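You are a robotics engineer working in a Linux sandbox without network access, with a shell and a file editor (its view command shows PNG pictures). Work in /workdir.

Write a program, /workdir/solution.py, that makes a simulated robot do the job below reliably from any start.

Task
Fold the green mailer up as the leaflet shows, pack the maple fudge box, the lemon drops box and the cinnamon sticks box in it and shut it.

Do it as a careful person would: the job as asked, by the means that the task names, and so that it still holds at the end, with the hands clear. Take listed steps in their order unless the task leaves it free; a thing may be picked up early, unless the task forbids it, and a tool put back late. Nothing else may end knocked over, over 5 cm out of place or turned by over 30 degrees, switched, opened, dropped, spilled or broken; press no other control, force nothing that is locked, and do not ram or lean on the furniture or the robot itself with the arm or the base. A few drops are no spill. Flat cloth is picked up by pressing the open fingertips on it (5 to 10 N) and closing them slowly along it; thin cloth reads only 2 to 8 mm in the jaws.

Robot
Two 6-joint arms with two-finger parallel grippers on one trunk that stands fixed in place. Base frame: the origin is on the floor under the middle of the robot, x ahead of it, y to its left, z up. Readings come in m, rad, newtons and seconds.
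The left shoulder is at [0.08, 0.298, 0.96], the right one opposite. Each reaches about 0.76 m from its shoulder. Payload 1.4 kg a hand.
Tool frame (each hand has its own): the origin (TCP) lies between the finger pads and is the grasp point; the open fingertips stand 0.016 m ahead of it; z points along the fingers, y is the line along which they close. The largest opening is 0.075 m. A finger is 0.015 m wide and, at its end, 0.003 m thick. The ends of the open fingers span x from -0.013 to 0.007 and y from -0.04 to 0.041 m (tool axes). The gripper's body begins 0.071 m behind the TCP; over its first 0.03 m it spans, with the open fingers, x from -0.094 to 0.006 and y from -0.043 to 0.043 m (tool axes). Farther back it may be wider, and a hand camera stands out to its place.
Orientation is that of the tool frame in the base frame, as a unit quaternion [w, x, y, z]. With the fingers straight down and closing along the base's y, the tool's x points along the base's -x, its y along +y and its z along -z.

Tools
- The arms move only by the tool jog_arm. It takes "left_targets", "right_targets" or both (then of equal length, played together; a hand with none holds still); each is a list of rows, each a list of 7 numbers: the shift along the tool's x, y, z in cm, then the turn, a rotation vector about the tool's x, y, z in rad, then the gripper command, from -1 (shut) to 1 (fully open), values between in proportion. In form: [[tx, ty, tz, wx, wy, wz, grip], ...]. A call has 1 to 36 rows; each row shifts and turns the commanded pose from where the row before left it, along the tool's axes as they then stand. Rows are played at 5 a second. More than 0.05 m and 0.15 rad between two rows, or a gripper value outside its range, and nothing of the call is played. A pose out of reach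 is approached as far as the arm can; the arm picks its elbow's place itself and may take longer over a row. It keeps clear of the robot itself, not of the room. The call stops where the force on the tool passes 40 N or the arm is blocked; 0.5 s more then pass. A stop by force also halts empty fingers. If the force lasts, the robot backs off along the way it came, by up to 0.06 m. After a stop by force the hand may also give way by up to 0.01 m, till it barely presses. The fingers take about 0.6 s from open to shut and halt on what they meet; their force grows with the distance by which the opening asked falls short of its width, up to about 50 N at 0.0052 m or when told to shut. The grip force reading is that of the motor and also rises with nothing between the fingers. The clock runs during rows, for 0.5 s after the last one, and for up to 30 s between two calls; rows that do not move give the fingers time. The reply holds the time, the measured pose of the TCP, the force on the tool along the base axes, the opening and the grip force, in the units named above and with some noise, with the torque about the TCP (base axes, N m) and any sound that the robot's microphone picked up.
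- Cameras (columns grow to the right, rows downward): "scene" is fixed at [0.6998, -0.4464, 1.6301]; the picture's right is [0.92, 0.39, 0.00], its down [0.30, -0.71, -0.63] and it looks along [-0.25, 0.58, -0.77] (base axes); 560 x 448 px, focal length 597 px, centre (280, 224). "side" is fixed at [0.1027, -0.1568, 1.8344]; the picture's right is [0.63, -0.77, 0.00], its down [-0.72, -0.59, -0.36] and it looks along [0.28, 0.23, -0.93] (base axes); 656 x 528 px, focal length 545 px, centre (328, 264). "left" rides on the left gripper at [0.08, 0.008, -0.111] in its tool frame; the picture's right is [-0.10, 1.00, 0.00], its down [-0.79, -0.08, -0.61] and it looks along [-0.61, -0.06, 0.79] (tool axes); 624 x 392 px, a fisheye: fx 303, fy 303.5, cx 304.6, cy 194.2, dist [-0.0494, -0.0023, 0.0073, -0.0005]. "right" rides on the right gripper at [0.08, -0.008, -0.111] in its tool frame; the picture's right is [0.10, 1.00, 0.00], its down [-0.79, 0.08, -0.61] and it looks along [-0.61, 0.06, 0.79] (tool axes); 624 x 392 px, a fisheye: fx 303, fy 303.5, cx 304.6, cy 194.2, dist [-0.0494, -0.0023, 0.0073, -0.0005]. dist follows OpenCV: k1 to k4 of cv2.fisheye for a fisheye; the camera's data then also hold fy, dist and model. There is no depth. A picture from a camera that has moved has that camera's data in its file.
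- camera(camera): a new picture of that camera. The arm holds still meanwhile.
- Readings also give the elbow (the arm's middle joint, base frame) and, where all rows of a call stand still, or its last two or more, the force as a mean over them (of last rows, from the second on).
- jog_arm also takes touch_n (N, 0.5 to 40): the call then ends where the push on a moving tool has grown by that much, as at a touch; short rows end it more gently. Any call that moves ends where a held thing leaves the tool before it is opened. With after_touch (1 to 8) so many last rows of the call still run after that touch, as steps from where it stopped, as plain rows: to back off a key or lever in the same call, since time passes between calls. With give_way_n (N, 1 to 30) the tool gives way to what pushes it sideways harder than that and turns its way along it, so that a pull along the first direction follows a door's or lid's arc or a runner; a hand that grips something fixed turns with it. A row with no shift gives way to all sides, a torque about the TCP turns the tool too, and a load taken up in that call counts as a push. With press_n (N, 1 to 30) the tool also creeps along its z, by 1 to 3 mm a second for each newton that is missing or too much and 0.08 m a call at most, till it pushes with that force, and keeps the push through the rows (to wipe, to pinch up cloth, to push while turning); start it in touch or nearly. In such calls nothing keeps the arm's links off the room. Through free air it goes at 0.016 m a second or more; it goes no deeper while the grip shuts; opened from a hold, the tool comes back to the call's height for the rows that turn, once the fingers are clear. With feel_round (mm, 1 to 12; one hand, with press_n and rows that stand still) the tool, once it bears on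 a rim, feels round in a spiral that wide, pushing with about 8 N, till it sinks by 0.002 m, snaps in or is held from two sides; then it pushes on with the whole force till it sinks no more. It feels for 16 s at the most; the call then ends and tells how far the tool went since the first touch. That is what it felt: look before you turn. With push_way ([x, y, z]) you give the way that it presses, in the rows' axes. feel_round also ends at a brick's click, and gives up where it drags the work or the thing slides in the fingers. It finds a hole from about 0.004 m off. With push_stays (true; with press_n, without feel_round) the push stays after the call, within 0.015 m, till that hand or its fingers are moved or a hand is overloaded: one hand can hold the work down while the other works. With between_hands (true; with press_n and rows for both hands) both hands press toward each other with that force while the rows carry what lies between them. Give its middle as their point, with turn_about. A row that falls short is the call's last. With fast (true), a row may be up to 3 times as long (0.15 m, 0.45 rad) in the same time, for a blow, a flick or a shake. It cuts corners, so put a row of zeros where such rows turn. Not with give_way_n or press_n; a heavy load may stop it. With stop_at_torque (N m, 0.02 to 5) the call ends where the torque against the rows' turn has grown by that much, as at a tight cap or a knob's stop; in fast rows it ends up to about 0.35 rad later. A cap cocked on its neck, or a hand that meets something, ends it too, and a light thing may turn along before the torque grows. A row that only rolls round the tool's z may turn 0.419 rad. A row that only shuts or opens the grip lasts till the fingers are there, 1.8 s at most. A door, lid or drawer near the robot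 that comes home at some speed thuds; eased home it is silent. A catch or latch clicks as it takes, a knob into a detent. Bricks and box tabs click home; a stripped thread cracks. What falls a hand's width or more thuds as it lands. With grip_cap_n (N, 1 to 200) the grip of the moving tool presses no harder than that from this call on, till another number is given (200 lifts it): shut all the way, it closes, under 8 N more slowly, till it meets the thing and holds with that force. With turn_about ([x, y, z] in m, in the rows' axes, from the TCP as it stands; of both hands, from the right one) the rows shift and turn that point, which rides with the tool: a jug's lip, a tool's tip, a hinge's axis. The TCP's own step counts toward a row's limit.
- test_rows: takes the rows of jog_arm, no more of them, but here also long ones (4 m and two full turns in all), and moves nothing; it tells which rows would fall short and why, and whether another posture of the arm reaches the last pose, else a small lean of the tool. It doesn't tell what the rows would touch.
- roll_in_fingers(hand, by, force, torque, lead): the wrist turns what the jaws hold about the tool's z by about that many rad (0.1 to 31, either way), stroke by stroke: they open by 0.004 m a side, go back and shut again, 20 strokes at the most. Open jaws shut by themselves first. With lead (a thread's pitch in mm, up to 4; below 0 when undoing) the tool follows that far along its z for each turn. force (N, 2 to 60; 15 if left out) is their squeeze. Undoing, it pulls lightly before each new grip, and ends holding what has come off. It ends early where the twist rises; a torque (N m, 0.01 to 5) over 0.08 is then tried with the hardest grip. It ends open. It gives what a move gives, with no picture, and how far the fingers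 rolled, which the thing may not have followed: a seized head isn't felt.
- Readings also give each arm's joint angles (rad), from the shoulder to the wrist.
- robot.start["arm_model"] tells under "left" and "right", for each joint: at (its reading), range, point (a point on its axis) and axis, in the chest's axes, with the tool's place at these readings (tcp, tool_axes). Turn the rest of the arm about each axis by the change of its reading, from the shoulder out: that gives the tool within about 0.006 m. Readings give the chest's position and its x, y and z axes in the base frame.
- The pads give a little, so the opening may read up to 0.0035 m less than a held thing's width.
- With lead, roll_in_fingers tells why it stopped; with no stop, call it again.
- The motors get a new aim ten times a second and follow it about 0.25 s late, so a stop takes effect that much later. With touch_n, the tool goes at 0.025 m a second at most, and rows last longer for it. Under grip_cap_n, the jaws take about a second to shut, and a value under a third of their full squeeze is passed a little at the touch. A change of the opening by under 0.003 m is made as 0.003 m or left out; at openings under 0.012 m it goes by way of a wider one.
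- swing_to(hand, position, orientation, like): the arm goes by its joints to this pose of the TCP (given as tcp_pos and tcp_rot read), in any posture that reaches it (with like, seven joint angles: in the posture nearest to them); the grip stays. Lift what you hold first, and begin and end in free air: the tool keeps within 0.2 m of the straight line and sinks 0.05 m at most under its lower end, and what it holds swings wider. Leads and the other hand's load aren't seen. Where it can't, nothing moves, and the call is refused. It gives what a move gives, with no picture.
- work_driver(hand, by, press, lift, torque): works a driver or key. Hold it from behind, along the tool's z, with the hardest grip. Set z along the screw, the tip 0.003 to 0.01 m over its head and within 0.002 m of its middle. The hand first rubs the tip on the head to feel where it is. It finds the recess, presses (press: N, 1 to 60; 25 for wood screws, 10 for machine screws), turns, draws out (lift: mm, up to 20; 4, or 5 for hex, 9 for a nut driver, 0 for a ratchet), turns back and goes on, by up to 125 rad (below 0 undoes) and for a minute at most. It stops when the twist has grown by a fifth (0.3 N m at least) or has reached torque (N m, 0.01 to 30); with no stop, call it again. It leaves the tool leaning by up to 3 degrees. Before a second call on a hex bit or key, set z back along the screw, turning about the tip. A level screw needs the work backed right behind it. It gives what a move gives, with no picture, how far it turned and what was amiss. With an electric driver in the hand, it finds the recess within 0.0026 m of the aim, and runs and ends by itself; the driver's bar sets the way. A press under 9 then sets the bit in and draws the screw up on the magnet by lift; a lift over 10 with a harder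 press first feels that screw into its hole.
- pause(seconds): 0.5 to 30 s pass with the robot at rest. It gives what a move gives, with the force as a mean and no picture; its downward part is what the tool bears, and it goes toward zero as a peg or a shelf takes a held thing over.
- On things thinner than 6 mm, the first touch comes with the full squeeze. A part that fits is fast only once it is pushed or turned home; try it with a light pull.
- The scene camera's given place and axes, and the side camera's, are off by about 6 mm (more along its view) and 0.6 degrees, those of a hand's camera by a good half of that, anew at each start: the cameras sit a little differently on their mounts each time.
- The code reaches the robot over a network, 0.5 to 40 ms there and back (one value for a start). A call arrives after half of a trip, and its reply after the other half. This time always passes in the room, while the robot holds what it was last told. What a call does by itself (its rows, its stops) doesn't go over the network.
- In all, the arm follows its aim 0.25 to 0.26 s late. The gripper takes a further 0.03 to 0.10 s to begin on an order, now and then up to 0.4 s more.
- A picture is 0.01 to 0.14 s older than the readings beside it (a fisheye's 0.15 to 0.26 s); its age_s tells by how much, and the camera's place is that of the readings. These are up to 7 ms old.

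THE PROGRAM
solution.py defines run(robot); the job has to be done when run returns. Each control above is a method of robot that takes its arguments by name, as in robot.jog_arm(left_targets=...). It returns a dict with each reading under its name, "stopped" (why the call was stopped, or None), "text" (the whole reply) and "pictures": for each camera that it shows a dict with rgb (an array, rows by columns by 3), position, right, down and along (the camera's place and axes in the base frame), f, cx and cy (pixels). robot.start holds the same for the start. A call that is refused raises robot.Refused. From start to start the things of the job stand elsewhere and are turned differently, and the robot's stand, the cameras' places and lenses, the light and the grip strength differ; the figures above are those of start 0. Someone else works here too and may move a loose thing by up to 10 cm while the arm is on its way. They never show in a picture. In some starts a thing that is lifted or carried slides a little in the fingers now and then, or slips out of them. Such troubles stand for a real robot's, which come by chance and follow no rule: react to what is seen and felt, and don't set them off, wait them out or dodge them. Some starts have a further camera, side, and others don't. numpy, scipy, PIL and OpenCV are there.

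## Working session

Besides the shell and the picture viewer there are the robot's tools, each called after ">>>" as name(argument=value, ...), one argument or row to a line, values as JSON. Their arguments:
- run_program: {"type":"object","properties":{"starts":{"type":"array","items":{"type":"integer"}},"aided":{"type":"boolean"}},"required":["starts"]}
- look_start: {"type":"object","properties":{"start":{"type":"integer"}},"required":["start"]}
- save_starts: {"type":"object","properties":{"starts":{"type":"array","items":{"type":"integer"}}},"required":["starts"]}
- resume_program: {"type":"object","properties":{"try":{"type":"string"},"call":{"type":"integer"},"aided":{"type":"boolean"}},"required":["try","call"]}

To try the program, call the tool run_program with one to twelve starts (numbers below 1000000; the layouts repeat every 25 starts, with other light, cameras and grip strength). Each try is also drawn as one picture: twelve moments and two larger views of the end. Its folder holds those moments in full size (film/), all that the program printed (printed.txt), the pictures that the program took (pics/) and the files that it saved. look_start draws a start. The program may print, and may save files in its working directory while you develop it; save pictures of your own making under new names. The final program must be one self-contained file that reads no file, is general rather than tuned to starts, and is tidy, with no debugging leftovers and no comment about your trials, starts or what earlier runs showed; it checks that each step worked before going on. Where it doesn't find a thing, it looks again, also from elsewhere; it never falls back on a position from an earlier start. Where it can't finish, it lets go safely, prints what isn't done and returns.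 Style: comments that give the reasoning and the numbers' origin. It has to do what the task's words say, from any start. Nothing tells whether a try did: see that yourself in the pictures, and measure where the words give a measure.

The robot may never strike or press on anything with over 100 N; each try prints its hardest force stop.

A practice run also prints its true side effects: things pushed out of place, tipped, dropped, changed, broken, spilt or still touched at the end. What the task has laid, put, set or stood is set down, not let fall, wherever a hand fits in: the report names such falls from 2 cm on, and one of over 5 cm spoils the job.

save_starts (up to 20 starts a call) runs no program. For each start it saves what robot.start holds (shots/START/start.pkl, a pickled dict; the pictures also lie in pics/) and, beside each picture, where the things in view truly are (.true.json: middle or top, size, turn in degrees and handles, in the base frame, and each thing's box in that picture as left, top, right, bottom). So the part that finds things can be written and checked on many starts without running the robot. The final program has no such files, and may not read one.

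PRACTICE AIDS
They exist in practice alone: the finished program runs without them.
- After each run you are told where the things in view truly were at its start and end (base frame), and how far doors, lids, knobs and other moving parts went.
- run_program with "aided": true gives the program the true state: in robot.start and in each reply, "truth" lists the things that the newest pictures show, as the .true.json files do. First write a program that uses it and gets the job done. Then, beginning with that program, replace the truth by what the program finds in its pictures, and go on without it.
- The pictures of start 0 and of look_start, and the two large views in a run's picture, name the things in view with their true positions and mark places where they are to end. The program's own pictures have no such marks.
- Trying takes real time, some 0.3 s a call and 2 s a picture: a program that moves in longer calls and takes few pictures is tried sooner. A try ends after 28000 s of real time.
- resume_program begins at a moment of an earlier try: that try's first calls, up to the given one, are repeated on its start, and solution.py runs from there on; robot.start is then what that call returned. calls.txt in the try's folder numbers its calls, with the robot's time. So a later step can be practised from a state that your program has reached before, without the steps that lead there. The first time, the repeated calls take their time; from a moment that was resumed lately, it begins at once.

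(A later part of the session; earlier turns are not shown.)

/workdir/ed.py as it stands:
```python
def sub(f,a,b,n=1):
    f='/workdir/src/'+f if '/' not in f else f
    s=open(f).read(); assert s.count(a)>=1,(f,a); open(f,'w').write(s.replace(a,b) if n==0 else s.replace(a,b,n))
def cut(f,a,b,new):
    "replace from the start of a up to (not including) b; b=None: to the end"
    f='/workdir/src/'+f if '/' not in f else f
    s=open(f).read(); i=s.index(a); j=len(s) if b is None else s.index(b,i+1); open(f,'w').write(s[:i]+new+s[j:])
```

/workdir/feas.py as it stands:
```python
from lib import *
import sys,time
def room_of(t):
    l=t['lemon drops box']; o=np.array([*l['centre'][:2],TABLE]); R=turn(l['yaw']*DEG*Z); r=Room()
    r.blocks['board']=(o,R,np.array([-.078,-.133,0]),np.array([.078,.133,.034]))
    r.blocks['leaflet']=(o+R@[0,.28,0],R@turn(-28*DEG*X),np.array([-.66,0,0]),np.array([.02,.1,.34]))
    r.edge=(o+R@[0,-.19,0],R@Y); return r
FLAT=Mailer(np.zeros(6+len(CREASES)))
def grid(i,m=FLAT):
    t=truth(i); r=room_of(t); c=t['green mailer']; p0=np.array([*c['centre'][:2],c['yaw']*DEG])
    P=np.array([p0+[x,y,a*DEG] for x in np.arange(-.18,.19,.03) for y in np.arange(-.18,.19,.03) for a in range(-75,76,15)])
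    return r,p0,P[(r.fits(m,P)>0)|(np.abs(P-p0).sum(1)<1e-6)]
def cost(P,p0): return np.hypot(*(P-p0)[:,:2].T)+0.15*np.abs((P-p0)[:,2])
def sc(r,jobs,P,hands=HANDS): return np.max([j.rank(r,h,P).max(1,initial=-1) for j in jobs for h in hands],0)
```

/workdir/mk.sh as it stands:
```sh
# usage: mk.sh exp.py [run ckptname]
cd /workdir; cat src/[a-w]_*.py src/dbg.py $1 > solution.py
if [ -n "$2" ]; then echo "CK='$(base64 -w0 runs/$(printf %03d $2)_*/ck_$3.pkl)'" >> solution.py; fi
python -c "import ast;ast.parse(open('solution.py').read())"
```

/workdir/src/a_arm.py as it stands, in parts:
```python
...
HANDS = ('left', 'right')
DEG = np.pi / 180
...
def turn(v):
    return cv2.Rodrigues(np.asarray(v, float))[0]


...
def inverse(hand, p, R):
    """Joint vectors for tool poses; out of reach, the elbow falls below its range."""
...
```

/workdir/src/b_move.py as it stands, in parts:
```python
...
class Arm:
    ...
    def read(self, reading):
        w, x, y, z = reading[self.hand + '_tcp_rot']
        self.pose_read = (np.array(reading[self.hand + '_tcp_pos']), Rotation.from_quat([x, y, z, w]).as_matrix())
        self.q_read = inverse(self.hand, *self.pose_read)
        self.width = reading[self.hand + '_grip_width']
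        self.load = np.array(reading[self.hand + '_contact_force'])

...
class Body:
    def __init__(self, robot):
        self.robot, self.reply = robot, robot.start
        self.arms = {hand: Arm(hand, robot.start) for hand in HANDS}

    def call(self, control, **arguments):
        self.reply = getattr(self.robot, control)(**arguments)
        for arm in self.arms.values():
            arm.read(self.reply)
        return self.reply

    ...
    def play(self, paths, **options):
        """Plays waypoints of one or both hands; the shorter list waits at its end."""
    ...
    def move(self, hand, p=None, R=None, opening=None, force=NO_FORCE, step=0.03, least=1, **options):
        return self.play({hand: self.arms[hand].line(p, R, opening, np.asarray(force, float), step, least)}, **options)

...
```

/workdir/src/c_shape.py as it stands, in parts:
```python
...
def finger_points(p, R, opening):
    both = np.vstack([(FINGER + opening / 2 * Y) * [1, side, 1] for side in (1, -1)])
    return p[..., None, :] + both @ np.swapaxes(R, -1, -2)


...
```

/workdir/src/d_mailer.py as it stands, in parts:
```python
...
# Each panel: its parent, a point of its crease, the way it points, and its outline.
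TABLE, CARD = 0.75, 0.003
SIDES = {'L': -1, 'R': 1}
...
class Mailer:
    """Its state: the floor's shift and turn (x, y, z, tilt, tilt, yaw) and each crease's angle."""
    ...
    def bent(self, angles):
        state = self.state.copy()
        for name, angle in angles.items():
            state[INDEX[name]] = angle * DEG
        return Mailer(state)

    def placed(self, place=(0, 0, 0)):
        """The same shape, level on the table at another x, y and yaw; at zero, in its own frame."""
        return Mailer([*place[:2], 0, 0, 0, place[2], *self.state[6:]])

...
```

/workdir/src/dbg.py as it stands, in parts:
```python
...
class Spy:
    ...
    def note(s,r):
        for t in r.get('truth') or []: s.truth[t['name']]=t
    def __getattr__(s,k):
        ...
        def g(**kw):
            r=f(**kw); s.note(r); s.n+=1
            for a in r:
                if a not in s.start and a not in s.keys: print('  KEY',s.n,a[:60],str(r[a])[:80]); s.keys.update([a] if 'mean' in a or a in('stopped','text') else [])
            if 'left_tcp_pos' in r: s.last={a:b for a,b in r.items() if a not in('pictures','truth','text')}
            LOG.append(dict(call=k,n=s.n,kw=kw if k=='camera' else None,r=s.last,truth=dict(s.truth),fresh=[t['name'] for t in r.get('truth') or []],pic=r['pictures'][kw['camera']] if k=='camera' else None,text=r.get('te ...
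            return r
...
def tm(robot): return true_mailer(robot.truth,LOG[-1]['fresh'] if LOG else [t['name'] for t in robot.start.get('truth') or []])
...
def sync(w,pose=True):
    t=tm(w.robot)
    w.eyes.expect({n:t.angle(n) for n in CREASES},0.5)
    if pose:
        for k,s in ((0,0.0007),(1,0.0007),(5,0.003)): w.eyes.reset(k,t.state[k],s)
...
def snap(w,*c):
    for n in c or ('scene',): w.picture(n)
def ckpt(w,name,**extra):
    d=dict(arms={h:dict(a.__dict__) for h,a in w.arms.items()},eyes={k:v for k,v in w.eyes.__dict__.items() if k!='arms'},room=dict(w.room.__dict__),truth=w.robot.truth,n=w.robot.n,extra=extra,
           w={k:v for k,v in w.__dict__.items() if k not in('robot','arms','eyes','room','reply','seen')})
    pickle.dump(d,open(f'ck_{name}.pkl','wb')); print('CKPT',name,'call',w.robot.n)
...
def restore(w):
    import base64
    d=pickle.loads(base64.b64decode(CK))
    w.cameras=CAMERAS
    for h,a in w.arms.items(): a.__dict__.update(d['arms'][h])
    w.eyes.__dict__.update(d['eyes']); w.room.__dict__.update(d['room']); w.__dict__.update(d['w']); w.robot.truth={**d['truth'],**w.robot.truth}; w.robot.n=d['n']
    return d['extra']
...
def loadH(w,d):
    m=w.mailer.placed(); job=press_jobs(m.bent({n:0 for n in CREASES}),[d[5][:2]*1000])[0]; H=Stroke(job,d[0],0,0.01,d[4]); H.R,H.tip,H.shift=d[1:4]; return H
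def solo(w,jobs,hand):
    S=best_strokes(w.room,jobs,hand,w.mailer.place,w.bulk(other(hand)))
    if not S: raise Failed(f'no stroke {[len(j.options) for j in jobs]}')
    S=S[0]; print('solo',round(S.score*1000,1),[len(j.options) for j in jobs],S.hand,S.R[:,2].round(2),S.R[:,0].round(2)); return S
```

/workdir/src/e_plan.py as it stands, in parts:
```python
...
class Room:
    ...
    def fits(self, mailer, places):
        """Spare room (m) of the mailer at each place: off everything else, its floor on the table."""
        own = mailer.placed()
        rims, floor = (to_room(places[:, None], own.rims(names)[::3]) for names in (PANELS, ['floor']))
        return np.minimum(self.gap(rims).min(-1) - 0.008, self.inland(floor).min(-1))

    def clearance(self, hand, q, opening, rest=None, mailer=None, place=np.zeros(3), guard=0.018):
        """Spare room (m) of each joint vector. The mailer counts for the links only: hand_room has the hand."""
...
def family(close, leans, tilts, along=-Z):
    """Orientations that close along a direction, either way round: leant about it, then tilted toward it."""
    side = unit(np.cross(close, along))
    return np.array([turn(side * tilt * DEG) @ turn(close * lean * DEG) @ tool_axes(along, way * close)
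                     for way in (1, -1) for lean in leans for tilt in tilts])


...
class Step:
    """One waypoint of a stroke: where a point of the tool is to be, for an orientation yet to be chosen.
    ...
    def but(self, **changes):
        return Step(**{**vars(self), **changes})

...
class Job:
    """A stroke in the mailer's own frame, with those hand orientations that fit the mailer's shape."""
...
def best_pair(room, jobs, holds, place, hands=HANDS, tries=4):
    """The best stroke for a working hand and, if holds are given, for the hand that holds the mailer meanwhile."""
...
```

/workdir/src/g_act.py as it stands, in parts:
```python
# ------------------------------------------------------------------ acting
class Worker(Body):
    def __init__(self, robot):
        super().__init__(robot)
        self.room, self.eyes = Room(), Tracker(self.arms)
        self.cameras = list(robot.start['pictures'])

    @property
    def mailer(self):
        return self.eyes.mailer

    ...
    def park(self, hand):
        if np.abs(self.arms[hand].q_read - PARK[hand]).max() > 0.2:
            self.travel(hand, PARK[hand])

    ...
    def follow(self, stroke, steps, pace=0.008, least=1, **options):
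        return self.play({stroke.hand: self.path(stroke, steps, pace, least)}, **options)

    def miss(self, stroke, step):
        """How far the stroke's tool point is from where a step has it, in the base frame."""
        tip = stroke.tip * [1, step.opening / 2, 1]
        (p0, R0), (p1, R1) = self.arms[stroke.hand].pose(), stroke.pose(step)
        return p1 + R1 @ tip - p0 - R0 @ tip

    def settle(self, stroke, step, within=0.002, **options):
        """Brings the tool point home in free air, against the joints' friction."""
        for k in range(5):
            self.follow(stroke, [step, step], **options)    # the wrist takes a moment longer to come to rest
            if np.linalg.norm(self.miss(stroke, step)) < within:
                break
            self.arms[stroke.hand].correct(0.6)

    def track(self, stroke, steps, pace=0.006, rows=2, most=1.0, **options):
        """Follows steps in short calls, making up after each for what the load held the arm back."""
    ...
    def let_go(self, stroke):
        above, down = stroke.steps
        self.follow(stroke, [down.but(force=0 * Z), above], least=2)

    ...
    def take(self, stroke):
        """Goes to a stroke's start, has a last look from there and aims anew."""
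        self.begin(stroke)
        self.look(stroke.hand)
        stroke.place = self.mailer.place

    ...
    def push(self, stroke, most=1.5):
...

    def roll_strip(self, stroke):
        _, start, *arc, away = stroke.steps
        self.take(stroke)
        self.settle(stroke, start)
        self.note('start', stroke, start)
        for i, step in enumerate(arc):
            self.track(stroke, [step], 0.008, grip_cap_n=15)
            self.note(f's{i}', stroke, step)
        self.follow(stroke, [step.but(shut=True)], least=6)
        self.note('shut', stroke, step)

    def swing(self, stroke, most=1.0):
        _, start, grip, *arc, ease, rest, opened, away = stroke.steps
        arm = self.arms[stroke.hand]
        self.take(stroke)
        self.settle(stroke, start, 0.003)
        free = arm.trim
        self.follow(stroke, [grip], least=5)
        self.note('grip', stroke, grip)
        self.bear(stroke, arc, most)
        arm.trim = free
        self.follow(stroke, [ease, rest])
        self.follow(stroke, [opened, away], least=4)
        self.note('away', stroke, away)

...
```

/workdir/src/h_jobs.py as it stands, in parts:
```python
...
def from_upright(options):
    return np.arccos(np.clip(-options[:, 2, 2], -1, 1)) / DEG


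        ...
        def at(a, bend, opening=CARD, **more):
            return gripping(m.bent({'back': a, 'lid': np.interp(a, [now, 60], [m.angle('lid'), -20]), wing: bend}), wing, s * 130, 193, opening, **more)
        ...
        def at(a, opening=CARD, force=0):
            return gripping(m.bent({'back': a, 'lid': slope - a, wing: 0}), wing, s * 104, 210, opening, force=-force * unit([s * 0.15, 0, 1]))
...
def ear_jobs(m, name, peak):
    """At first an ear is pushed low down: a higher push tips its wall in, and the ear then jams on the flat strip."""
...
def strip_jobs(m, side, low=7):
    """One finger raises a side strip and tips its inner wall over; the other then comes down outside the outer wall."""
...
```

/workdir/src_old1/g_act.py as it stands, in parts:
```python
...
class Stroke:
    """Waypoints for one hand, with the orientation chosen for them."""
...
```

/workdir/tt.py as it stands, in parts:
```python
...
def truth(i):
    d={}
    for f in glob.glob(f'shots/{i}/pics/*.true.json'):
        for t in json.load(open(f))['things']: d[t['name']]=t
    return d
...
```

>>> resume_program(
  try="044_start8",
  call=347,
  aided=true,
)

```text
start 8: the program ran to its end; ended at 548 s after 45 calls; force stops 0; side effects: gift mailer right inner is still touched; gift mailer left side is still touched; picture: runs/046_start8/film.png
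truly, at the start (base frame, m): green mailer middle [0.401, 0.186, 0.751], turned -44.0 degrees; maple fudge box middle [0.581, -0.098, 0.774], turned -45.0 degrees; green mailer inside top [0.404, 0.189, 0.753], turned -44.0 degrees; lemon drops box middle [0.643, -0.035, 0.774], turned -45.0 degrees; cinnamon sticks box middle [0.706, 0.027, 0.774], turned -45.0 degrees; green mailer left outer wall middle [0.308, 0.275, 0.751], turned to -0.0 degrees (shut 90.0, open 0.0); green mailer left front ear middle [0.255, 0.2, 0.751], turned to -0.0 degrees (shut 90.0, open 0.0); green mailer left wall top middle [0.279, 0.302, 0.751], turned to 0.0 degrees (shut 90.0, open 0.0); green mailer left inner wall middle [0.252, 0.328, 0.751], turned to 0.0 degrees (shut 90.0, open 0.0); green mailer left back ear middle [0.38, 0.331, 0.751], turned to 0.0 degrees (shut 90.0, open 0.0); green mailer front wall middle [0.338, 0.12, 0.751], turned to 0.0 degrees (shut 90.0, open 0.0); green mailer back wall middle [0.465, 0.253, 0.751], turned to -0.0 degrees (shut 90.0, open 0.0); green mailer right front ear middle [0.422, 0.041, 0.751], turned to -0.0 degrees (shut 90.0, open 0.0); green mailer left lid wing middle [0.448, 0.393, 0.751], turned to 0.0 degrees (shut 90.0, open 0.0); green mailer right outer wall middle [0.495, 0.097, 0.751], turned to -0.0 degrees (shut 90.0, open 0.0); green mailer lid middle [0.527, 0.318, 0.751], turned to -0.0 degrees (shut 90.0, open 0.0)
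truly, at the end (base frame, m): green mailer middle [0.344, 0.215, 0.761], turned -93.0 degrees; maple fudge box middle [0.581, -0.098, 0.774], turned -45.0 degrees; green mailer inside top [0.348, 0.215, 0.763], turned -93.0 degrees; lemon drops box middle [0.643, -0.035, 0.774], turned -45.0 degrees; cinnamon sticks box middle [0.706, 0.027, 0.774], turned -45.0 degrees; green mailer left wall top middle [0.348, 0.302, 0.837], turned to 93.1 degrees (shut 90.0, open 0.0); green mailer right inner wall middle [0.334, 0.01, 0.751], turned to 7.0 degrees (shut 90.0, open 0.0); green mailer left inner wall middle [0.348, 0.3, 0.802], turned to 86.3 degrees (shut 90.0, open 0.0); green mailer left outer wall middle [0.348, 0.307, 0.802], turned to 89.6 degrees (shut 90.0, open 0.0); green mailer left front ear middle [0.317, 0.305, 0.8], turned to 89.5 degrees (shut 90.0, open 0.0); green mailer right wall top middle [0.336, 0.048, 0.752], turned to -3.7 degrees (shut 90.0, open 0.0); green mailer left back ear middle [0.38, 0.302, 0.801], turned to 89.5 degrees (shut 90.0, open 0.0); green mailer right outer wall middle [0.337, 0.087, 0.754], turned to -0.2 degrees (shut 90.0, open 0.0); green mailer front wall middle [0.288, 0.216, 0.796], turned to 91.0 degrees (shut 90.0, open 0.0); green mailer right back ear middle [0.412, 0.101, 0.789], turned to -38.9 degrees (shut 90.0, open 0.0); green mailer back wall middle [0.401, 0.211, 0.797], turned to 88.0 degrees (shut 90.0, open 0.0)
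truly, parts that move: green mailer left outer wall turns from 90 (shut) to 0 (open) degrees: -0 at the start, -0 to 90.3 on the way, 89.6 at the end; green mailer left front ear turns from 90 (shut) to 0 (open) degrees: -0 at the start, -0 to 90 on the way, 89.5 at the end; green mailer left wall top turns from 90 (shut) to 0 (open) degrees: 0 at the start, -0.6 to 93.2 on the way, 93.1 at the end; green mailer left inner wall turns from 90 (shut) to 0 (open) degrees: 0 at the start, 0 to 109.6 on the way, 86.3 at the end; green mailer left back ear turns from 90 (shut) to 0 (open) degrees: 0 at the start, 0 to 90 on the way, 89.5 at the end; green mailer front wall turns from 90 (shut) to 0 (open) degrees: 0 at the start, 0 to 92.4 on the way, 91 at the end; green mailer back wall turns from 90 (shut) to 0 (open) degrees: -0 at the start, -0 to 91 on the way, 88 at the end; green mailer right front ear turns from 90 (shut) to 0 (open) degrees: -0 at the start, -37 to -0 on the way, -36.9 at the end
solo 4.0 [3, 3, 2, 2, 2, 1] left [0 0.5 -0.87] [0 -0.87 -0.5]
[-0.256 0 0.757]
  KEY 349 left_mean force [-2.53, -5.69, 1.53]
  KEY 349 right_mean force [2.64, -0.29, 19.79]
  KEY 350 taken 
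354 start: off [0 1 -1] F [-4 3 -2] Ft [12 -10 7] front~92 back~91 lid~-31 feL=87 beL=86 innerL=13 feR=-37 beR=-39 wingR=-5 topR=-5 innerR=5
356 s0: off [-3 -2 -2] F [-6 1 -3] Ft [13 -10 7] 
357 s1: off [-13 1 -2] rot [1 3 0] F [-8 2 -3] Ft [13 -8 7] innerL=19
359 s2: off [0 4 2] F [-5 3 -2] Ft [11 -9 5] topL=9 innerL=37
361 s3: off [4 -2 1] F [-5 2 -3] Ft [9 -8 5] outerL=9
364 s4: off [-2 -1 -2] F [-6 3 -1] Ft [8 -8 4] outerL=13 topL=11 innerL=39 outerR=4 TILT7
367 s5: off [0 0 -1] w 34.8 F [-6 3 -1] Ft [3 -7 4] feL=88 outerL=60 topL=7 innerL=28 outerR=2 TILT2
369 s6: off [1 -2 0] w 74.5 F [-3 3 0] Ft [3 -8 3] back~89 beL=89 outerL=88 topL=5 innerL=25 moved [-1 -2 0]
371 s7: off [-4 1 -1] w 74.5 F [-4 4 2] Ft [2 -10 2] outerL=90 topL=13 innerL=40 outerR=0
372 s8: off [-4 1 -1] w 74.5 F [-3 -1 5] Ft [3 -13 4] topL=26 innerL=50
374 s9: off [1 4 1] w 74.5 F [-3 1 5] Ft [2 -13 5] topL=47
376 s10: off [4 4 3] w 74.5 F [0 0 5] Ft [0 -15 6] topL=65
378 s11: off [-2 2 0] w 41.8 F [-2 1 4] Ft [-3 -13 8] topL=74 innerL=60 moved [-1 -2 0]
379 s12: off [-5 2 1] w 31.3 F [0 0 6] Ft [-1 -14 8] innerL=80 moved [-1 -2 0]
380 s13: off [-1 3 1] w 14.3 F [-1 1 5] Ft [0 -14 9] topL=70 innerL=103 moved [-1 -2 0]
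381 shut: off [-3 3 1] w 8.9 F [-2 0 6] Ft [0 -14 9] back=86 innerL=110 moved [-2 -2 0]
CKPT shutL call 381
382 down3: off [-3 1 0] w 8.9 F [-3 0 11] Ft [2 -13 6]  moved [-2 -2 0]
383 down6: off [-4 2 0] w 8.9 F [-5 -5 19] Ft [2 -9 0]  moved [-2 -2 0]
384 down9: off [-4 0 -3] w 8.9 F [-5 -10 27] Ft [1 -5 -7]  moved [-2 -2 0]
385 down12: off [-4 0 -5] w 9.2 F [-2 -13 32] Ft [0 -1 -16] topL=76 innerL=104 moved [-2 -1 0]
  KEY 386 heard click, click
386 down15: off [-4 2 -10] w 9.5 F [-3 -13 34] Ft [0 -1 -21] topL=80 innerL=100 moved [-2 -1 0]
  KEY 387 taken 
  KEY 388 taken 
389 open: off [5 2 -14] rot [0 -4 0] w 30.5 F [1 1 -2] Ft [0 -1 -21] back=88 topL=93 innerL=86 outerR=-2 moved [-2 -1 0]
390 off: off [9 -9 -22] rot [-3 -3 0] w 30.5 F [0 0 -4] Ft [0 4 -18] outerR=-0 innerR=7 TILT3 moved [-1 -2 0]
  KEY 391 taken 
  KEY 392 taken
```

```bash
cd /workdir
cat > t1.py <<'E'
from feas import *
for i in range(25):
    t=truth(i); r=room_of(t); r.blocks.pop('board'); out=[]
    for n in ('maple fudge box','lemon drops box','cinnamon sticks box'):
        b=t[n]; c=np.array(b['centre']); v=turn(b['yaw']*DEG*Z)@Y; s=f"({c[0]:.2f},{c[1]:+.2f})"
        for h in HANDS:
            res=[]
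            for tl in ([0],[-10,0,10]):
                O=family(v,range(-70,71,5),tl); q=inverse(h,c+0*O[:,0],O); ok=r.clearance(h,q,0.075)>0.003
                res.append(int(round(from_upright(O[ok]).min())) if ok.any() else -1)
            s+=f" {h[0]}{res[0]:3d}/{res[1]:3d}"
        out.append(s)
    print(i,round(b['yaw']),' | '.join(out))
print(t['maple fudge box']); print([k for k in t])
E
python t1.py
```

```text
0 -45 (0.55,-0.06) l 30/ 30 r  0/  0 | (0.61,+0.00) l 35/ 35 r -1/ -1 | (0.67,+0.06) l 45/ 41 r -1/ -1
1 -45 (0.55,-0.13) l 40/ 40 r  0/  0 | (0.61,-0.07) l 45/ 45 r -1/ 14 | (0.67,-0.01) l 50/ 50 r -1/ -1
2 -45 (0.44,-0.10) l 15/ 15 r  0/  0 | (0.50,-0.04) l 20/ 18 r  0/  0 | (0.56,+0.03) l 25/ 22 r -1/ -1
3 -45 (0.51,-0.10) l 30/ 30 r  0/  0 | (0.57,-0.04) l 30/ 30 r -1/ 10 | (0.64,+0.03) l 40/ 36 r -1/ -1
4 -90 (0.34,-0.53) l -1/ -1 r  0/  0 | (0.43,-0.53) l -1/ -1 r  0/  0 | (0.52,-0.53) l -1/ -1 r  0/  0
5 -45 (0.51,-0.17) l 40/ 40 r  0/  0 | (0.57,-0.11) l 40/ 40 r  0/  0 | (0.64,-0.04) l 50/ 46 r -1/ -1
6 -45 (0.58,-0.10) l 45/ 41 r 10/ 10 | (0.64,-0.04) l 50/ 46 r -1/ -1 | (0.71,+0.03) l -1/ -1 r -1/ -1
7 -45 (0.58,-0.03) l 35/ 31 r -1/ 11 | (0.64,+0.04) l 40/ 36 r -1/ -1 | (0.71,+0.10) l -1/ 51 r -1/ -1
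8 -45 (0.58,-0.10) l 45/ 41 r 10/ 10 | (0.64,-0.04) l 50/ 46 r -1/ -1 | (0.71,+0.03) l -1/ -1 r -1/ -1
9 -90 (0.24,-0.38) l -1/ -1 r  0/  0 | (0.33,-0.38) l -1/ -1 r  0/  0 | (0.42,-0.38) l -1/ -1 r  0/  0
10 -45 (0.55,-0.13) l 40/ 40 r  0/  0 | (0.61,-0.07) l 45/ 45 r -1/ 14 | (0.67,-0.01) l -1/ 51 r -1/ -1
11 -90 (0.34,-0.53) l -1/ -1 r  0/  0 | (0.43,-0.53) l -1/ -1 r  0/  0 | (0.52,-0.53) l -1/ -1 r  0/  0
12 -45 (0.58,-0.10) l 45/ 41 r 10/ 10 | (0.64,-0.04) l 50/ 46 r -1/ -1 | (0.71,+0.03) l -1/ -1 r -1/ -1
13 -45 (0.47,-0.13) l 30/ 30 r  0/  0 | (0.54,-0.07) l 30/ 30 r  0/  0 | (0.60,-0.01) l 35/ 31 r -1/ -1
14 -45 (0.55,-0.13) l 40/ 40 r  0/  0 | (0.61,-0.07) l 45/ 45 r -1/ 14 | (0.67,-0.01) l 50/ 50 r -1/ -1
15 -45 (0.51,-0.10) l 30/ 30 r  0/  0 | (0.57,-0.04) l 30/ 30 r -1/ 10 | (0.64,+0.03) l 40/ 36 r -1/ -1
16 -45 (0.55,-0.06) l 30/ 30 r  0/  0 | (0.61,+0.00) l 35/ 35 r -1/ -1 | (0.67,+0.06) l 45/ 41 r -1/ -1
17 -45 (0.58,-0.10) l 45/ 41 r 10/ 10 | (0.64,-0.04) l 50/ 46 r -1/ -1 | (0.71,+0.03) l -1/ -1 r -1/ -1
18 -45 (0.51,-0.17) l 40/ 40 r  0/  0 | (0.57,-0.11) l 40/ 40 r  0/  0 | (0.64,-0.04) l 50/ 46 r -1/ -1
19 -45 (0.47,-0.13) l 30/ 30 r  0/  0 | (0.54,-0.07) l 30/ 30 r  0/  0 | (0.60,-0.01) l 35/ 31 r -1/ -1
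20 -45 (0.51,-0.17) l 40/ 40 r  0/  0 | (0.57,-0.11) l 40/ 40 r  0/  0 | (0.64,-0.04) l 50/ 46 r -1/ -1
21 -45 (0.55,-0.06) l 30/ 30 r  0/  0 | (0.61,+0.00) l 35/ 35 r -1/ -1 | (0.67,+0.06) l 45/ 41 r -1/ -1
22 -45 (0.55,-0.13) l 40/ 40 r  0/  0 | (0.61,-0.07) l 45/ 45 r -1/ 14 | (0.67,-0.01) l -1/ 51 r -1/ -1
23 -45 (0.55,-0.13) l 40/ 40 r  0/  0 | (0.61,-0.07) l 45/ 45 r -1/ 14 | (0.67,-0.01) l -1/ 51 r -1/ -1
24 -45 (0.55,-0.13) l 40/ 40 r  0/  0 | (0.61,-0.07) l 45/ 45 r -1/ 14 | (0.67,-0.01) l -1/ 51 r -1/ -1
{'name': 'maple fudge box', 'centre': [0.546, -0.133, 0.774], 'size': [0.115, 0.052, 0.016], 'yaw': -45.0, 'tilt': 0, 'foot_top_z': [0.766, 0.782], 'box': [109, 221, 154, 280]}
['green mailer', 'maple fudge box', 'green mailer inside', 'lemon drops box', 'cinnamon sticks box', 'green mailer front wall', 'green mailer back wall', 'green mailer right outer wall', 'green mailer left outer wall', 'green mailer right front ear', 'green mailer left front ear', 'green mailer right back ear', 'green mailer left back ear', 'green mailer right wall top', 'green mailer left wall top', 'green mailer right inner wall']
```

```bash
cd /workdir && cat > t1.py <<'E'
from feas import *
for i in (8,7,23):
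    t=truth(i); r=room_of(t); r.blocks.pop('board')
    b=t['cinnamon sticks box']; c=np.array(b['centre']); R=turn(b['yaw']*DEG*Z)
    for off in (0,-0.015,-0.03):
      for dy in (0,10):
        O=family(turn(dy*DEG*Z)@R@Y,range(-70,71,2),[0]); p=c+off*R@X+0*O[:,0]
        p=p+((0.768-finger_points(p,O,0.075)[...,2].min(-1)))[:,None]*Z
        q=inverse('left',p,O); s=r.clearance('left',q,0.075); k=np.argsort(-s)[0]; ok=s>0.002
        print(i,off,dy,'best',round(s[k]*1000,1),'lean',round(from_upright(O)[k]),'x',O[k][:,0].round(2),'q',q[k].round(2),'least',from_upright(O[ok]).min().round() if ok.any() else None)
E
python t1.py
```

```text
8 0 0 best -4.3 lean 58 x [-0.37 0.37 -0.85] q [-0.33 1.49 0.45 0.24 -0.39 -0.26] least None
8 0 10 best 1.0 lean 56 x [-0.46 0.32 -0.83] q [-0.36 1.44 0.54 0.2 -0.21 -0.14] least None
8 -0.015 0 best 6.3 lean 54 x [-0.42 0.42 -0.81] q [-0.32 1.43 0.52 0.3 -0.37 -0.29] least 54.0
8 -0.015 10 best 11.6 lean 52 x [-0.5 0.35 -0.79] q [-0.35 1.39 0.58 0.28 -0.2 -0.16] least 50.0
8 -0.03 0 best 16.8 lean 50 x [-0.45 0.45 -0.77] q [-0.32 1.39 0.55 0.38 -0.35 -0.31] least 50.0
8 -0.03 10 best 22.0 lean 48 x [-0.55 0.38 -0.74] q [-0.35 1.37 0.59 0.37 -0.2 -0.18] least 46.0
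7 0 0 best 11.6 lean 52 x [-0.44 0.44 -0.79] q [-0.22 1.44 0.47 0.41 -0.43 -0.37] least 52.0
7 0 10 best 16.8 lean 50 x [-0.53 0.37 -0.77] q [-0.25 1.38 0.59 0.34 -0.27 -0.24] least 48.0
7 -0.015 0 best 18.2 lean 48 x [-0.47 0.47 -0.74] q [-0.22 1.41 0.48 0.5 -0.41 -0.4] least 48.0
7 -0.015 10 best 27.2 lean 46 x [-0.57 0.4 -0.72] q [-0.25 1.36 0.57 0.44 -0.26 -0.26] least 46.0
7 -0.03 0 best 27.2 lean 46 x [-0.49 0.49 -0.72] q [-0.21 1.33 0.63 0.47 -0.4 -0.42] least 44.0
7 -0.03 10 best 32.3 lean 44 x [-0.59 0.41 -0.69] q [-0.24 1.29 0.69 0.43 -0.26 -0.28] least 42.0
23 0 0 best 11.6 lean 52 x [-0.44 0.44 -0.79] q [-0.41 1.4 0.57 0.3 -0.29 -0.24] least 52.0
23 0 10 best 16.8 lean 50 x [-0.53 0.37 -0.77] q [-0.44 1.39 0.56 0.32 -0.13 -0.11] least 50.0
23 -0.015 0 best 22.0 lean 48 x [-0.47 0.47 -0.74] q [-0.41 1.36 0.59 0.39 -0.28 -0.26] least 46.0
23 -0.015 10 best 27.2 lean 46 x [-0.57 0.4 -0.72] q [-0.44 1.37 0.57 0.41 -0.12 -0.12] least 46.0
23 -0.03 0 best 31.9 lean 44 x [-0.51 0.51 -0.69] q [-0.41 1.34 0.6 0.47 -0.26 -0.28] least 42.0
23 -0.03 10 best 32.3 lean 44 x [-0.59 0.41 -0.69] q [-0.43 1.29 0.7 0.39 -0.12 -0.13] least 42.0
```

```bash
cd /workdir && cat >> src/h_jobs.py <<'E'


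def wall_jobs(m, side):
    """The jaws take a finished side wall from above: the mailer's best handle."""
    strip = [f'{part} {side}' for part in ('outer', 'top', 'inner', 'front ear', 'back ear')]
    options = family(X, range(-40, 41, 10), [0])
    jobs = []
    for y in (0, -25):
        down = Step(m.at(SIDES[side] * 90, y, 50), WALL, m, strip, force=-Z, shut=True)
        around = down.but(opening=0.035, force=0 * Z, shut=False)
        jobs.append(Job([around.but(point=down.point + 0.06 * Z, touch=()), around, down], options, 0 * Z, 0.00005 * from_upright(options)))
    return jobs
E
python - <<'E'
from ed import *
sub('d_mailer.py',"TABLE, CARD = 0.75, 0.003","TABLE, CARD, WALL = 0.75, 0.003, 0.0097")
E
cat > t1.py <<'E'
from feas import *
M=FLAT.bent({'front':90,'back':88,'lid':-31,'front ear L':90,'back ear L':90,'outer L':90,'top L':90,'inner L':90,'front ear R':-37,'back ear R':-39,'inner R':10})
M2=M.bent({'back ear R':87}); M3=M2.bent({'front ear R':87})
t0=time.time(); J=dict(be=ear_jobs(M,'back ear R',150),fe=ear_jobs(M2,'front ear R',150),st=strip_jobs(M3,'R'),h=wall_jobs(M,'L')); print({k:[len(j.options) for j in v] for k,v in J.items()},time.time()-t0)
for i in map(int,sys.argv[1:]):
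    t0=time.time(); r=room_of(truth(i))
    P=np.array([[x,y,a*DEG] for x in np.arange(.28,.5,.02) for y in np.arange(-.15,.3,.025) for a in range(-130,-35,10)]); P=P[r.fits(M,P)>0.005]
    S={}; n=len(P)
    for k in ('h','st','fe','be'):
        S[k]=sc(r,J[k],P,['left' if k=='h' else 'right']); ok=S[k]>-0.01; P=P[ok]; S={a:b[ok] for a,b in S.items()}
    tot=np.min(list(S.values()),0); print(i,n,len(P),round(time.time()-t0))
    for k in np.argsort(-tot)[:8]: print('  ',P[k][:2].round(3),round(P[k][2]/DEG),{a:round(b[k]*1000,1) for a,b in S.items()},[round(1000*best_pair(r,J[a],J['h'],P[k],['right'])[0],1) for a in('be','fe','st')])
E
python t1.py 8 23 9
```

```text
{'be': [7], 'fe': [26], 'st': [3, 3, 2, 2, 2, 2], 'h': [6, 5]} 0.5730195045471191
8 547 69 17
   [0.34 0.2] -80 {'h': np.float64(11.2), 'st': np.float64(11.2), 'fe': np.float64(7.7), 'be': np.float64(9.5)} [np.float64(9.5), np.float64(7.7), np.float64(10.5)]
   [0.34 0.225] -80 {'h': np.float64(11.2), 'st': np.float64(10.5), 'fe': np.float64(7.7), 'be': np.float64(9.5)} [np.float64(9.5), np.float64(7.7), np.float64(10.5)]
   [0.34 0.175] -80 {'h': np.float64(11.2), 'st': np.float64(11.2), 'fe': np.float64(7.7), 'be': np.float64(9.5)} [np.float64(9.5), np.float64(7.7), np.float64(10.5)]
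   [0.36 0.2] -80 {'h': np.float64(11.5), 'st': np.float64(11.2), 'fe': np.float64(7.7), 'be': np.float64(9.5)} [np.float64(9.5), np.float64(7.7), np.float64(10.5)]
   [0.3 0.175] -70 {'h': np.float64(6.3), 'st': np.float64(11.2), 'fe': np.float64(7.7), 'be': np.float64(9.5)} [np.float64(6.3), np.float64(6.3), np.float64(6.3)]
   [0.32 0.2] -80 {'h': np.float64(6.3), 'st': np.float64(11.2), 'fe': np.float64(6.0), 'be': np.float64(9.5)} [np.float64(6.3), np.float64(6.0), np.float64(6.3)]
   [0.32 0.25] -80 {'h': np.float64(6.3), 'st': np.float64(10.5), 'fe': np.float64(6.0), 'be': np.float64(7.6)} [np.float64(6.3), np.float64(6.0), np.float64(6.3)]
   [0.32 0.225] -80 {'h': np.float64(6.3), 'st': np.float64(11.2), 'fe': np.float64(6.0), 'be': np.float64(9.5)} [np.float64(6.3), np.float64(6.0), np.float64(6.3)]
23 664 81 19
   [0.34 0.175] -80 {'h': np.float64(11.2), 'st': np.float64(11.2), 'fe': np.float64(7.7), 'be': np.float64(9.5)} [np.float64(9.5), np.float64(7.7), np.float64(10.5)]
   [0.36 0.2] -80 {'h': np.float64(11.5), 'st': np.float64(9.2), 'fe': np.float64(7.7), 'be': np.float64(9.5)} [np.float64(9.5), np.float64(7.7), np.float64(9.2)]
   [0.34 0.225] -80 {'h': np.float64(11.2), 'st': np.float64(10.5), 'fe': np.float64(7.7), 'be': np.float64(9.5)} [np.float64(9.5), np.float64(7.7), np.float64(10.5)]
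   [0.34 0.2] -80 {'h': np.float64(11.2), 'st': np.float64(10.5), 'fe': np.float64(7.7), 'be': np.float64(9.5)} [np.float64(9.5), np.float64(7.7), np.float64(10.5)]
   [0.32 0.15] -70 {'h': np.float64(6.3), 'st': np.float64(10.5), 'fe': np.float64(7.7), 'be': np.float64(9.5)} [np.float64(6.3), np.float64(6.3), np.float64(6.3)]
   [0.3 0.125] -70 {'h': np.float64(6.3), 'st': np.float64(11.2), 'fe': np.float64(7.7), 'be': np.float64(7.7)} [np.float64(6.3), np.float64(6.3), np.float64(6.3)]
   [0.3 0.175] -70 {'h': np.float64(6.3), 'st': np.float64(8.8), 'fe': np.float64(7.7), 'be': np.float64(9.5)} [np.float64(6.3), np.float64(6.3), np.float64(6.3)]
   [0.3 0.15] -70 {'h': np.float64(6.3), 'st': np.float64(10.5), 'fe': np.float64(7.7), 'be': np.float64(9.5)} [np.float64(6.3), np.float64(6.3), np.float64(6.3)]
9 1311 226 54
   [0.34 0.175] -80 {'h': np.float64(11.2), 'st': np.float64(11.2), 'fe': np.float64(7.7), 'be': np.float64(9.5)} [np.float64(9.5), np.float64(7.7), np.float64(10.5)]
   [0.34 0.1] -80 {'h': np.float64(11.2), 'st': np.float64(11.2), 'fe': np.float64(7.7), 'be': np.float64(9.5)} [np.float64(9.5), np.float64(7.7), np.float64(6.5)]
   [0.34 0.15] -80 {'h': np.float64(11.2), 'st': np.float64(11.2), 'fe': np.float64(7.7), 'be': np.float64(9.5)} [np.float64(9.5), np.float64(7.7), np.float64(6.7)]
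   [0.34 0.075] -80 {'h': np.float64(11.2), 'st': np.float64(11.2), 'fe': np.float64(7.7), 'be': np.float64(9.5)} [np.float64(9.5), np.float64(7.7), np.float64(6.3)]
   [0.34 0.125] -80 {'h': np.float64(11.2), 'st': np.float64(11.2), 'fe': np.float64(7.7), 'be': np.float64(9.5)} [np.float64(9.5), np.float64(7.7), np.float64(6.7)]
   [0.36 0.15] -80 {'h': np.float64(11.5), 'st': np.float64(11.2), 'fe': np.float64(7.7), 'be': np.float64(9.5)} [np.float64(9.5), np.float64(7.7), np.float64(7.2)]
   [0.36 0.15] -90 {'h': np.float64(11.5), 'st': np.float64(11.2), 'fe': np.float64(7.7), 'be': np.float64(9.5)} [np.float64(9.5), np.float64(7.7), np.float64(10.5)]
   [0.36 0.175] -80 {'h': np.float64(11.5), 'st': np.float64(11.2), 'fe': np.float64(7.7), 'be': np.float64(9.5)} [np.float64(9.5), np.float64(7.7), np.float64(10.5)]
```

```bash
cd /workdir && python - <<'E'
from ed import *
sub('b_move.py',"""        self.robot, self.reply = robot, robot.start
""","""        self.robot, self.reply, self.clicks = robot, robot.start, 0
""")
sub('b_move.py',"""        for arm in self.arms.values():
            arm.read(self.reply)
        return self.reply""","""        self.clicks += str(self.reply.get('heard')).count('click')
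        for arm in self.arms.values():
            arm.read(self.reply)
        return self.reply""")
sub('dbg.py',"if a not in s.start and a not in s.keys:","if a not in s.start and a not in s.keys and a not in('taken','left_mean force','right_mean force'):")
cut('g_act.py',"    def roll_strip(","    def swing(",'''    def roll_strip(self, stroke, lifter=None):
        """Gives whether the tabs have clicked. A hand that holds the other wall may lift the mailer to let the finger under."""
        _, start, under, *arc, away = stroke.steps
        self.take(stroke)
        if lifter:
            self.bear_down(lifter, 0, 0.016)
        self.settle(stroke, start)
        self.track(stroke, [under], 0.008)
        self.note('under', stroke, under)
        if lifter:
            self.bear_down(lifter, WALL_PRESS)
        for i, step in enumerate(arc):
            self.track(stroke, [step], 0.008, grip_cap_n=13)
            self.note(f's{i}', stroke, step)
        shut, clicks = arc[-1].but(shut=True), self.clicks
        self.follow(stroke, [shut], least=6)
        self.note('shut', stroke, shut)
        # sliding down in a light grip, the inner finger drags the tabs into their slots
        for depth in np.arange(0.003, 0.022, 0.003):
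            if self.clicks >= clicks + 2 or not self.track(stroke, [shut.but(point=shut.point - depth * Z)], most=2):
                break
            self.note(f'down{depth*1000:.0f}', stroke, shut)
        self.leave_wall(stroke, shut)
        return self.clicks >= clicks + 2

    def leave_wall(self, stroke, at):
        self.arms[stroke.hand].trim = np.zeros(6)
        stroke.shift = -self.miss(stroke, at)
        free = at.but(opening=at.opening, shut=False, force=0 * Z, against=None)
        self.follow(stroke, [free.but(shut=True)], least=2)
        p, R = self.arms[stroke.hand].wanted
        self.move(stroke.hand, p, R, 0.032, least=4)
        self.move(stroke.hand, p + (TABLE + 0.125 - p[2]) * Z, step=0.02)

    def take_wall(self, stroke):
        _, around, down = stroke.steps
        self.take(stroke)
        self.settle(stroke, stroke.steps[0].but(point=down.point + 0.045 * Z), 0.003)
        self.follow(stroke, [around], 0.015)
        self.settle(stroke, around)
        self.follow(stroke, [down.but(force=0 * Z)], least=6, grip_cap_n=30)
        stroke.shift = -self.miss(stroke, down)
        self.note('wall', stroke, down)

    def bear_down(self, stroke, force, height=0.0):
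        down = stroke.steps[-1]
        self.follow(stroke, [down.but(force=-force * Z, point=down.point + height * Z)], least=3)

    def slide(self, stroke, places):
        """Moves the mailer by its wall."""
        down, path = stroke.steps[-1], []
        for stroke.place in places:
            path += self.path(stroke, [down.but(force=0 * Z, point=down.point + 0.002 * Z)], 1)[-1:]
        self.play({stroke.hand: path + path[-1:]})
        self.bear_down(stroke, WALL_PRESS)

''')
sub('g_act.py',"class Worker(Body):","WALL_PRESS = 15\n\n\nclass Worker(Body):")
E
cat > src/e28.py <<'E'
def main(w):
    ex=restore(w); H=loadH(w,ex['H'])
    S=solo(w,strip_jobs(w.mailer.placed(),'L'),'left'); print('latched',w.roll_strip(S)); w.let_go(H); w.park('right'); sync(w); ckpt(w,'wallL')
    P=np.array([.345,.19,-80*DEG]); m=w.mailer.placed()
    _,_,H=best_pair(w.room,strip_jobs(m.bent({'front ear R':87,'back ear R':87}),'R'),wall_jobs(m,'L'),P,['right']); H.place=w.mailer.place; print(H.R[:,2],H.R[:,0])
    w.take_wall(H); w.slide(H,np.linspace(H.place,P,6)); print(tm(w.robot).place,P); sync(w)
    for wall in('back','front'):
        w.push(solo(w,ear_jobs(w.mailer.placed(),wall+' ear R',152),'right')); sync(w)
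    snap(w); ckpt(w,'earsR',H=saveS(H))
    S=solo(w,strip_jobs(w.mailer.placed(),'R'),'right'); print('latched',w.roll_strip(S,H)); sync(w); w.park('right'); snap(w); ckpt(w,'tray',H=saveS(H))
E
cat >> src/dbg.py <<'E'
def saveS(S):
    return dict(hand=S.hand,R=S.R,tip=S.tip,shift=S.shift,place=S.place,score=S.score,steps=[{**vars(s),'mailer':s.mailer.state,'against':None} for s in S.steps])
def loadS(d):
    S=Stroke.__new__(Stroke); S.__dict__.update(d); S.steps=[Step(**{**s,'mailer':Mailer(s['mailer'])}) for s in d['steps']]; return S
E
sh mk.sh src/e28.py 44 nudged
```

```text
(no output)
```

>>> resume_program(
  try="044_start8",
  call=347,
  aided=true,
)

```text
start 8: the program ran to its end; ended at 712 s after 180 calls; force stops 5, the hardest at 48 N; side effects: gift mailer left inner is still touched; picture: runs/047_start8/film.png
truly, at the start (base frame, m): green mailer middle [0.401, 0.186, 0.751], turned -44.0 degrees; maple fudge box middle [0.581, -0.098, 0.774], turned -45.0 degrees; green mailer inside top [0.404, 0.189, 0.753], turned -44.0 degrees; lemon drops box middle [0.643, -0.035, 0.774], turned -45.0 degrees; cinnamon sticks box middle [0.706, 0.027, 0.774], turned -45.0 degrees; green mailer left outer wall middle [0.308, 0.275, 0.751], turned to -0.0 degrees (shut 90.0, open 0.0); green mailer left front ear middle [0.255, 0.2, 0.751], turned to -0.0 degrees (shut 90.0, open 0.0); green mailer left wall top middle [0.279, 0.302, 0.751], turned to 0.0 degrees (shut 90.0, open 0.0); green mailer left inner wall middle [0.252, 0.328, 0.751], turned to 0.0 degrees (shut 90.0, open 0.0); green mailer left back ear middle [0.38, 0.331, 0.751], turned to 0.0 degrees (shut 90.0, open 0.0); green mailer front wall middle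 [0.338, 0.12, 0.751], turned to 0.0 degrees (shut 90.0, open 0.0); green mailer back wall middle [0.465, 0.253, 0.751], turned to -0.0 degrees (shut 90.0, open 0.0); green mailer right front ear middle [0.422, 0.041, 0.751], turned to -0.0 degrees (shut 90.0, open 0.0); green mailer left lid wing middle [0.448, 0.393, 0.751], turned to 0.0 degrees (shut 90.0, open 0.0); green mailer right outer wall middle [0.495, 0.097, 0.751], turned to -0.0 degrees (shut 90.0, open 0.0); green mailer lid middle [0.527, 0.318, 0.751], turned to -0.0 degrees (shut 90.0, open 0.0)
truly, at the end (base frame, m): green mailer middle [0.33, 0.18, 0.751], turned -88.0 degrees; maple fudge box middle [0.581, -0.098, 0.774], turned -45.0 degrees; green mailer inside top [0.334, 0.18, 0.753], turned -88.0 degrees; lemon drops box middle [0.643, -0.035, 0.774], turned -45.0 degrees; cinnamon sticks box middle [0.706, 0.027, 0.774], turned -45.0 degrees; green mailer left inner wall middle [0.326, 0.278, 0.821], turned to 54.1 degrees (shut 90.0, open 0.0); green mailer left front ear middle [0.296, 0.27, 0.785], turned to 88.4 degrees (shut 90.0, open 0.0); green mailer left wall top middle [0.325, 0.314, 0.812], turned to 62.8 degrees (shut 90.0, open 0.0); green mailer left outer wall middle [0.326, 0.295, 0.78], turned to 53.4 degrees (shut 90.0, open 0.0); green mailer left back ear middle [0.358, 0.272, 0.785], turned to 88.1 degrees (shut 90.0, open 0.0); green mailer front wall middle [0.274, 0.178, 0.787], turned to 90.9 degrees (shut 90.0, open 0.0); green mailer left lid wing middle [0.415, 0.292, 0.866], turned to 1.0 degrees (shut 90.0, open 0.0); green mailer back wall middle [0.386, 0.182, 0.787], turned to 90.6 degrees (shut 90.0, open 0.0); green mailer lid middle [0.419, 0.183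, 0.866], turned to -38.3 degrees (shut 90.0, open 0.0); green mailer right front ear middle [0.302, 0.089, 0.785], turned to 89.4 degrees (shut 90.0, open 0.0); green mailer right back ear middle [0.364, 0.091, 0.785], turned to 89.2 degrees (shut 90.0, open 0.0)
truly, parts that move: green mailer left outer wall turns from 90 (shut) to 0 (open) degrees: -0 at the start, -0 to 90.3 on the way, 53.4 at the end; green mailer left front ear turns from 90 (shut) to 0 (open) degrees: -0 at the start, -0 to 94.6 on the way, 88.4 at the end; green mailer left wall top turns from 90 (shut) to 0 (open) degrees: 0 at the start, -0.6 to 97.6 on the way, 62.8 at the end; green mailer left inner wall turns from 90 (shut) to 0 (open) degrees: 0 at the start, 0 to 74.7 on the way, 54.1 at the end; green mailer left back ear turns from 90 (shut) to 0 (open) degrees: 0 at the start, 0 to 100.2 on the way, 88.1 at the end; green mailer front wall turns from 90 (shut) to 0 (open) degrees: 0 at the start, 0 to 92.4 on the way, 90.9 at the end; green mailer back wall turns from 90 (shut) to 0 (open) degrees: -0 at the start, -0 to 91 on the way, 90.6 at the end; green mailer right front ear turns from 90 (shut) to 0 (open) degrees: -0 at the start, -37 to 158.4 on the way, 89.4 at the end
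=76 innerR=96 moved [-6 -5 4]
  KEY 512 right joints allow a turn about the tool's z of [1.047, -3.142]
  KEY 513 right joints allow a turn about the tool's z of [1.047, -3.142]
513 s9: off [-6 3 6] w 74.8 F [-2 2 9] Ft [6 3 -1] topR=10 innerR=108 moved [-6 -5 4]
  KEY 514 right joints allow a turn about the tool's z of [1.047, -3.142]
  KEY 515 right joints allow a turn about the tool's z of [1.047, -3.142]
515 s10: off [-8 3 13] w 53.7 F [8 -4 8] Ft [-3 9 -3] beL=100 outerR=79 topR=3 innerR=116 moved [-6 -5 3]
  KEY 516 right joints allow a turn about the tool's z of [1.047, -3.142]
516 s11: off [-9 2 23] w 53.7 F [1 0 19] Ft [-1 8 -9]  moved [-6 -5 3]
  KEY 517 right joints allow a turn about the tool's z of [1.047, -3.142]
  lag right 79 [-0.04 0.12 0.04 -0.06 -0.09 0.02]
517 s12: off [-8 0 27] w 53.7 F [5 -3 24] Ft [4 5 -11] feR=93 beR=92 moved [-6 -5 3]
  KEY 518 right joints allow a turn about the tool's z of [1.047, -3.142]
  lag right 81 [-0.05 0.12 0.03 -0.02 -0.1 0.03]
518 shut: off [-12 2 21] rot [1 3 1] w 54.3 F [2 -4 22] Ft [4 5 -11] back~89 topL=50 innerL=67 feR=91 beR=106 outerR=86 innerR=118 moved [-6 -5 4]
  KEY 519 right joints allow a turn about the tool's z of [1.047, -3.142]
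  lag right 82 [-0.05 0.12 0.03 -0.02 -0.1 0.02]
519 down3: off [-14 2 19] rot [2 4 1] w 54.0 F [3 -3 23] Ft [-4 11 -14] feL=94 beR=108 moved [-6 -5 4]
  KEY 520 right joints allow a turn about the tool's z of [1.047, -3.142]
  lag right 91 [-0.05 0.14 0.02 -0.01 -0.12 0.02]
520 down6: off [-16 2 15] rot [1 4 1] w 54.3 F [8 -8 26] Ft [-8 14 -17] back~91 beL=98 outerL=56 beR=114 outerR=90 innerR=120 moved [-6 -5 4]
  KEY 521 right joints allow a turn about the tool's z of [1.047, -3.142]
  lag right 102 [-0.05 0.15 0.03 -0.01 -0.14 -0.01]
521 down9: off [-14 1 8] rot [1 3 2] w 53.7 F [7 -5 28] Ft [-6 13 -18] feR=94 moved [-6 -5 4]
  KEY 522 right joints allow a turn about the tool's z of [1.047, -3.142]
  KEY 522 stopped in row 1 (right hand) the held thing left the tool; the commanded pose is now the measured one
  lag right 83 [-0.05 0.11 0.03 0.01 -0.11 -0.01]
Stopped: stopped in row 1 (right hand): the held thing left the tool; the comma
  KEY 523 right joints allow a turn about the tool's z of [1.047, -3.142]
  KEY 524 right joints allow a turn about the tool's z of [1.047, -3.142]
  KEY 525 right joints allow a turn about the tool's z of [1.047, -3.142]
latched False
  KEY 526 right joints allow a turn about the tool's z of [2.094, -2.269]
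CKPT tray call 527
```

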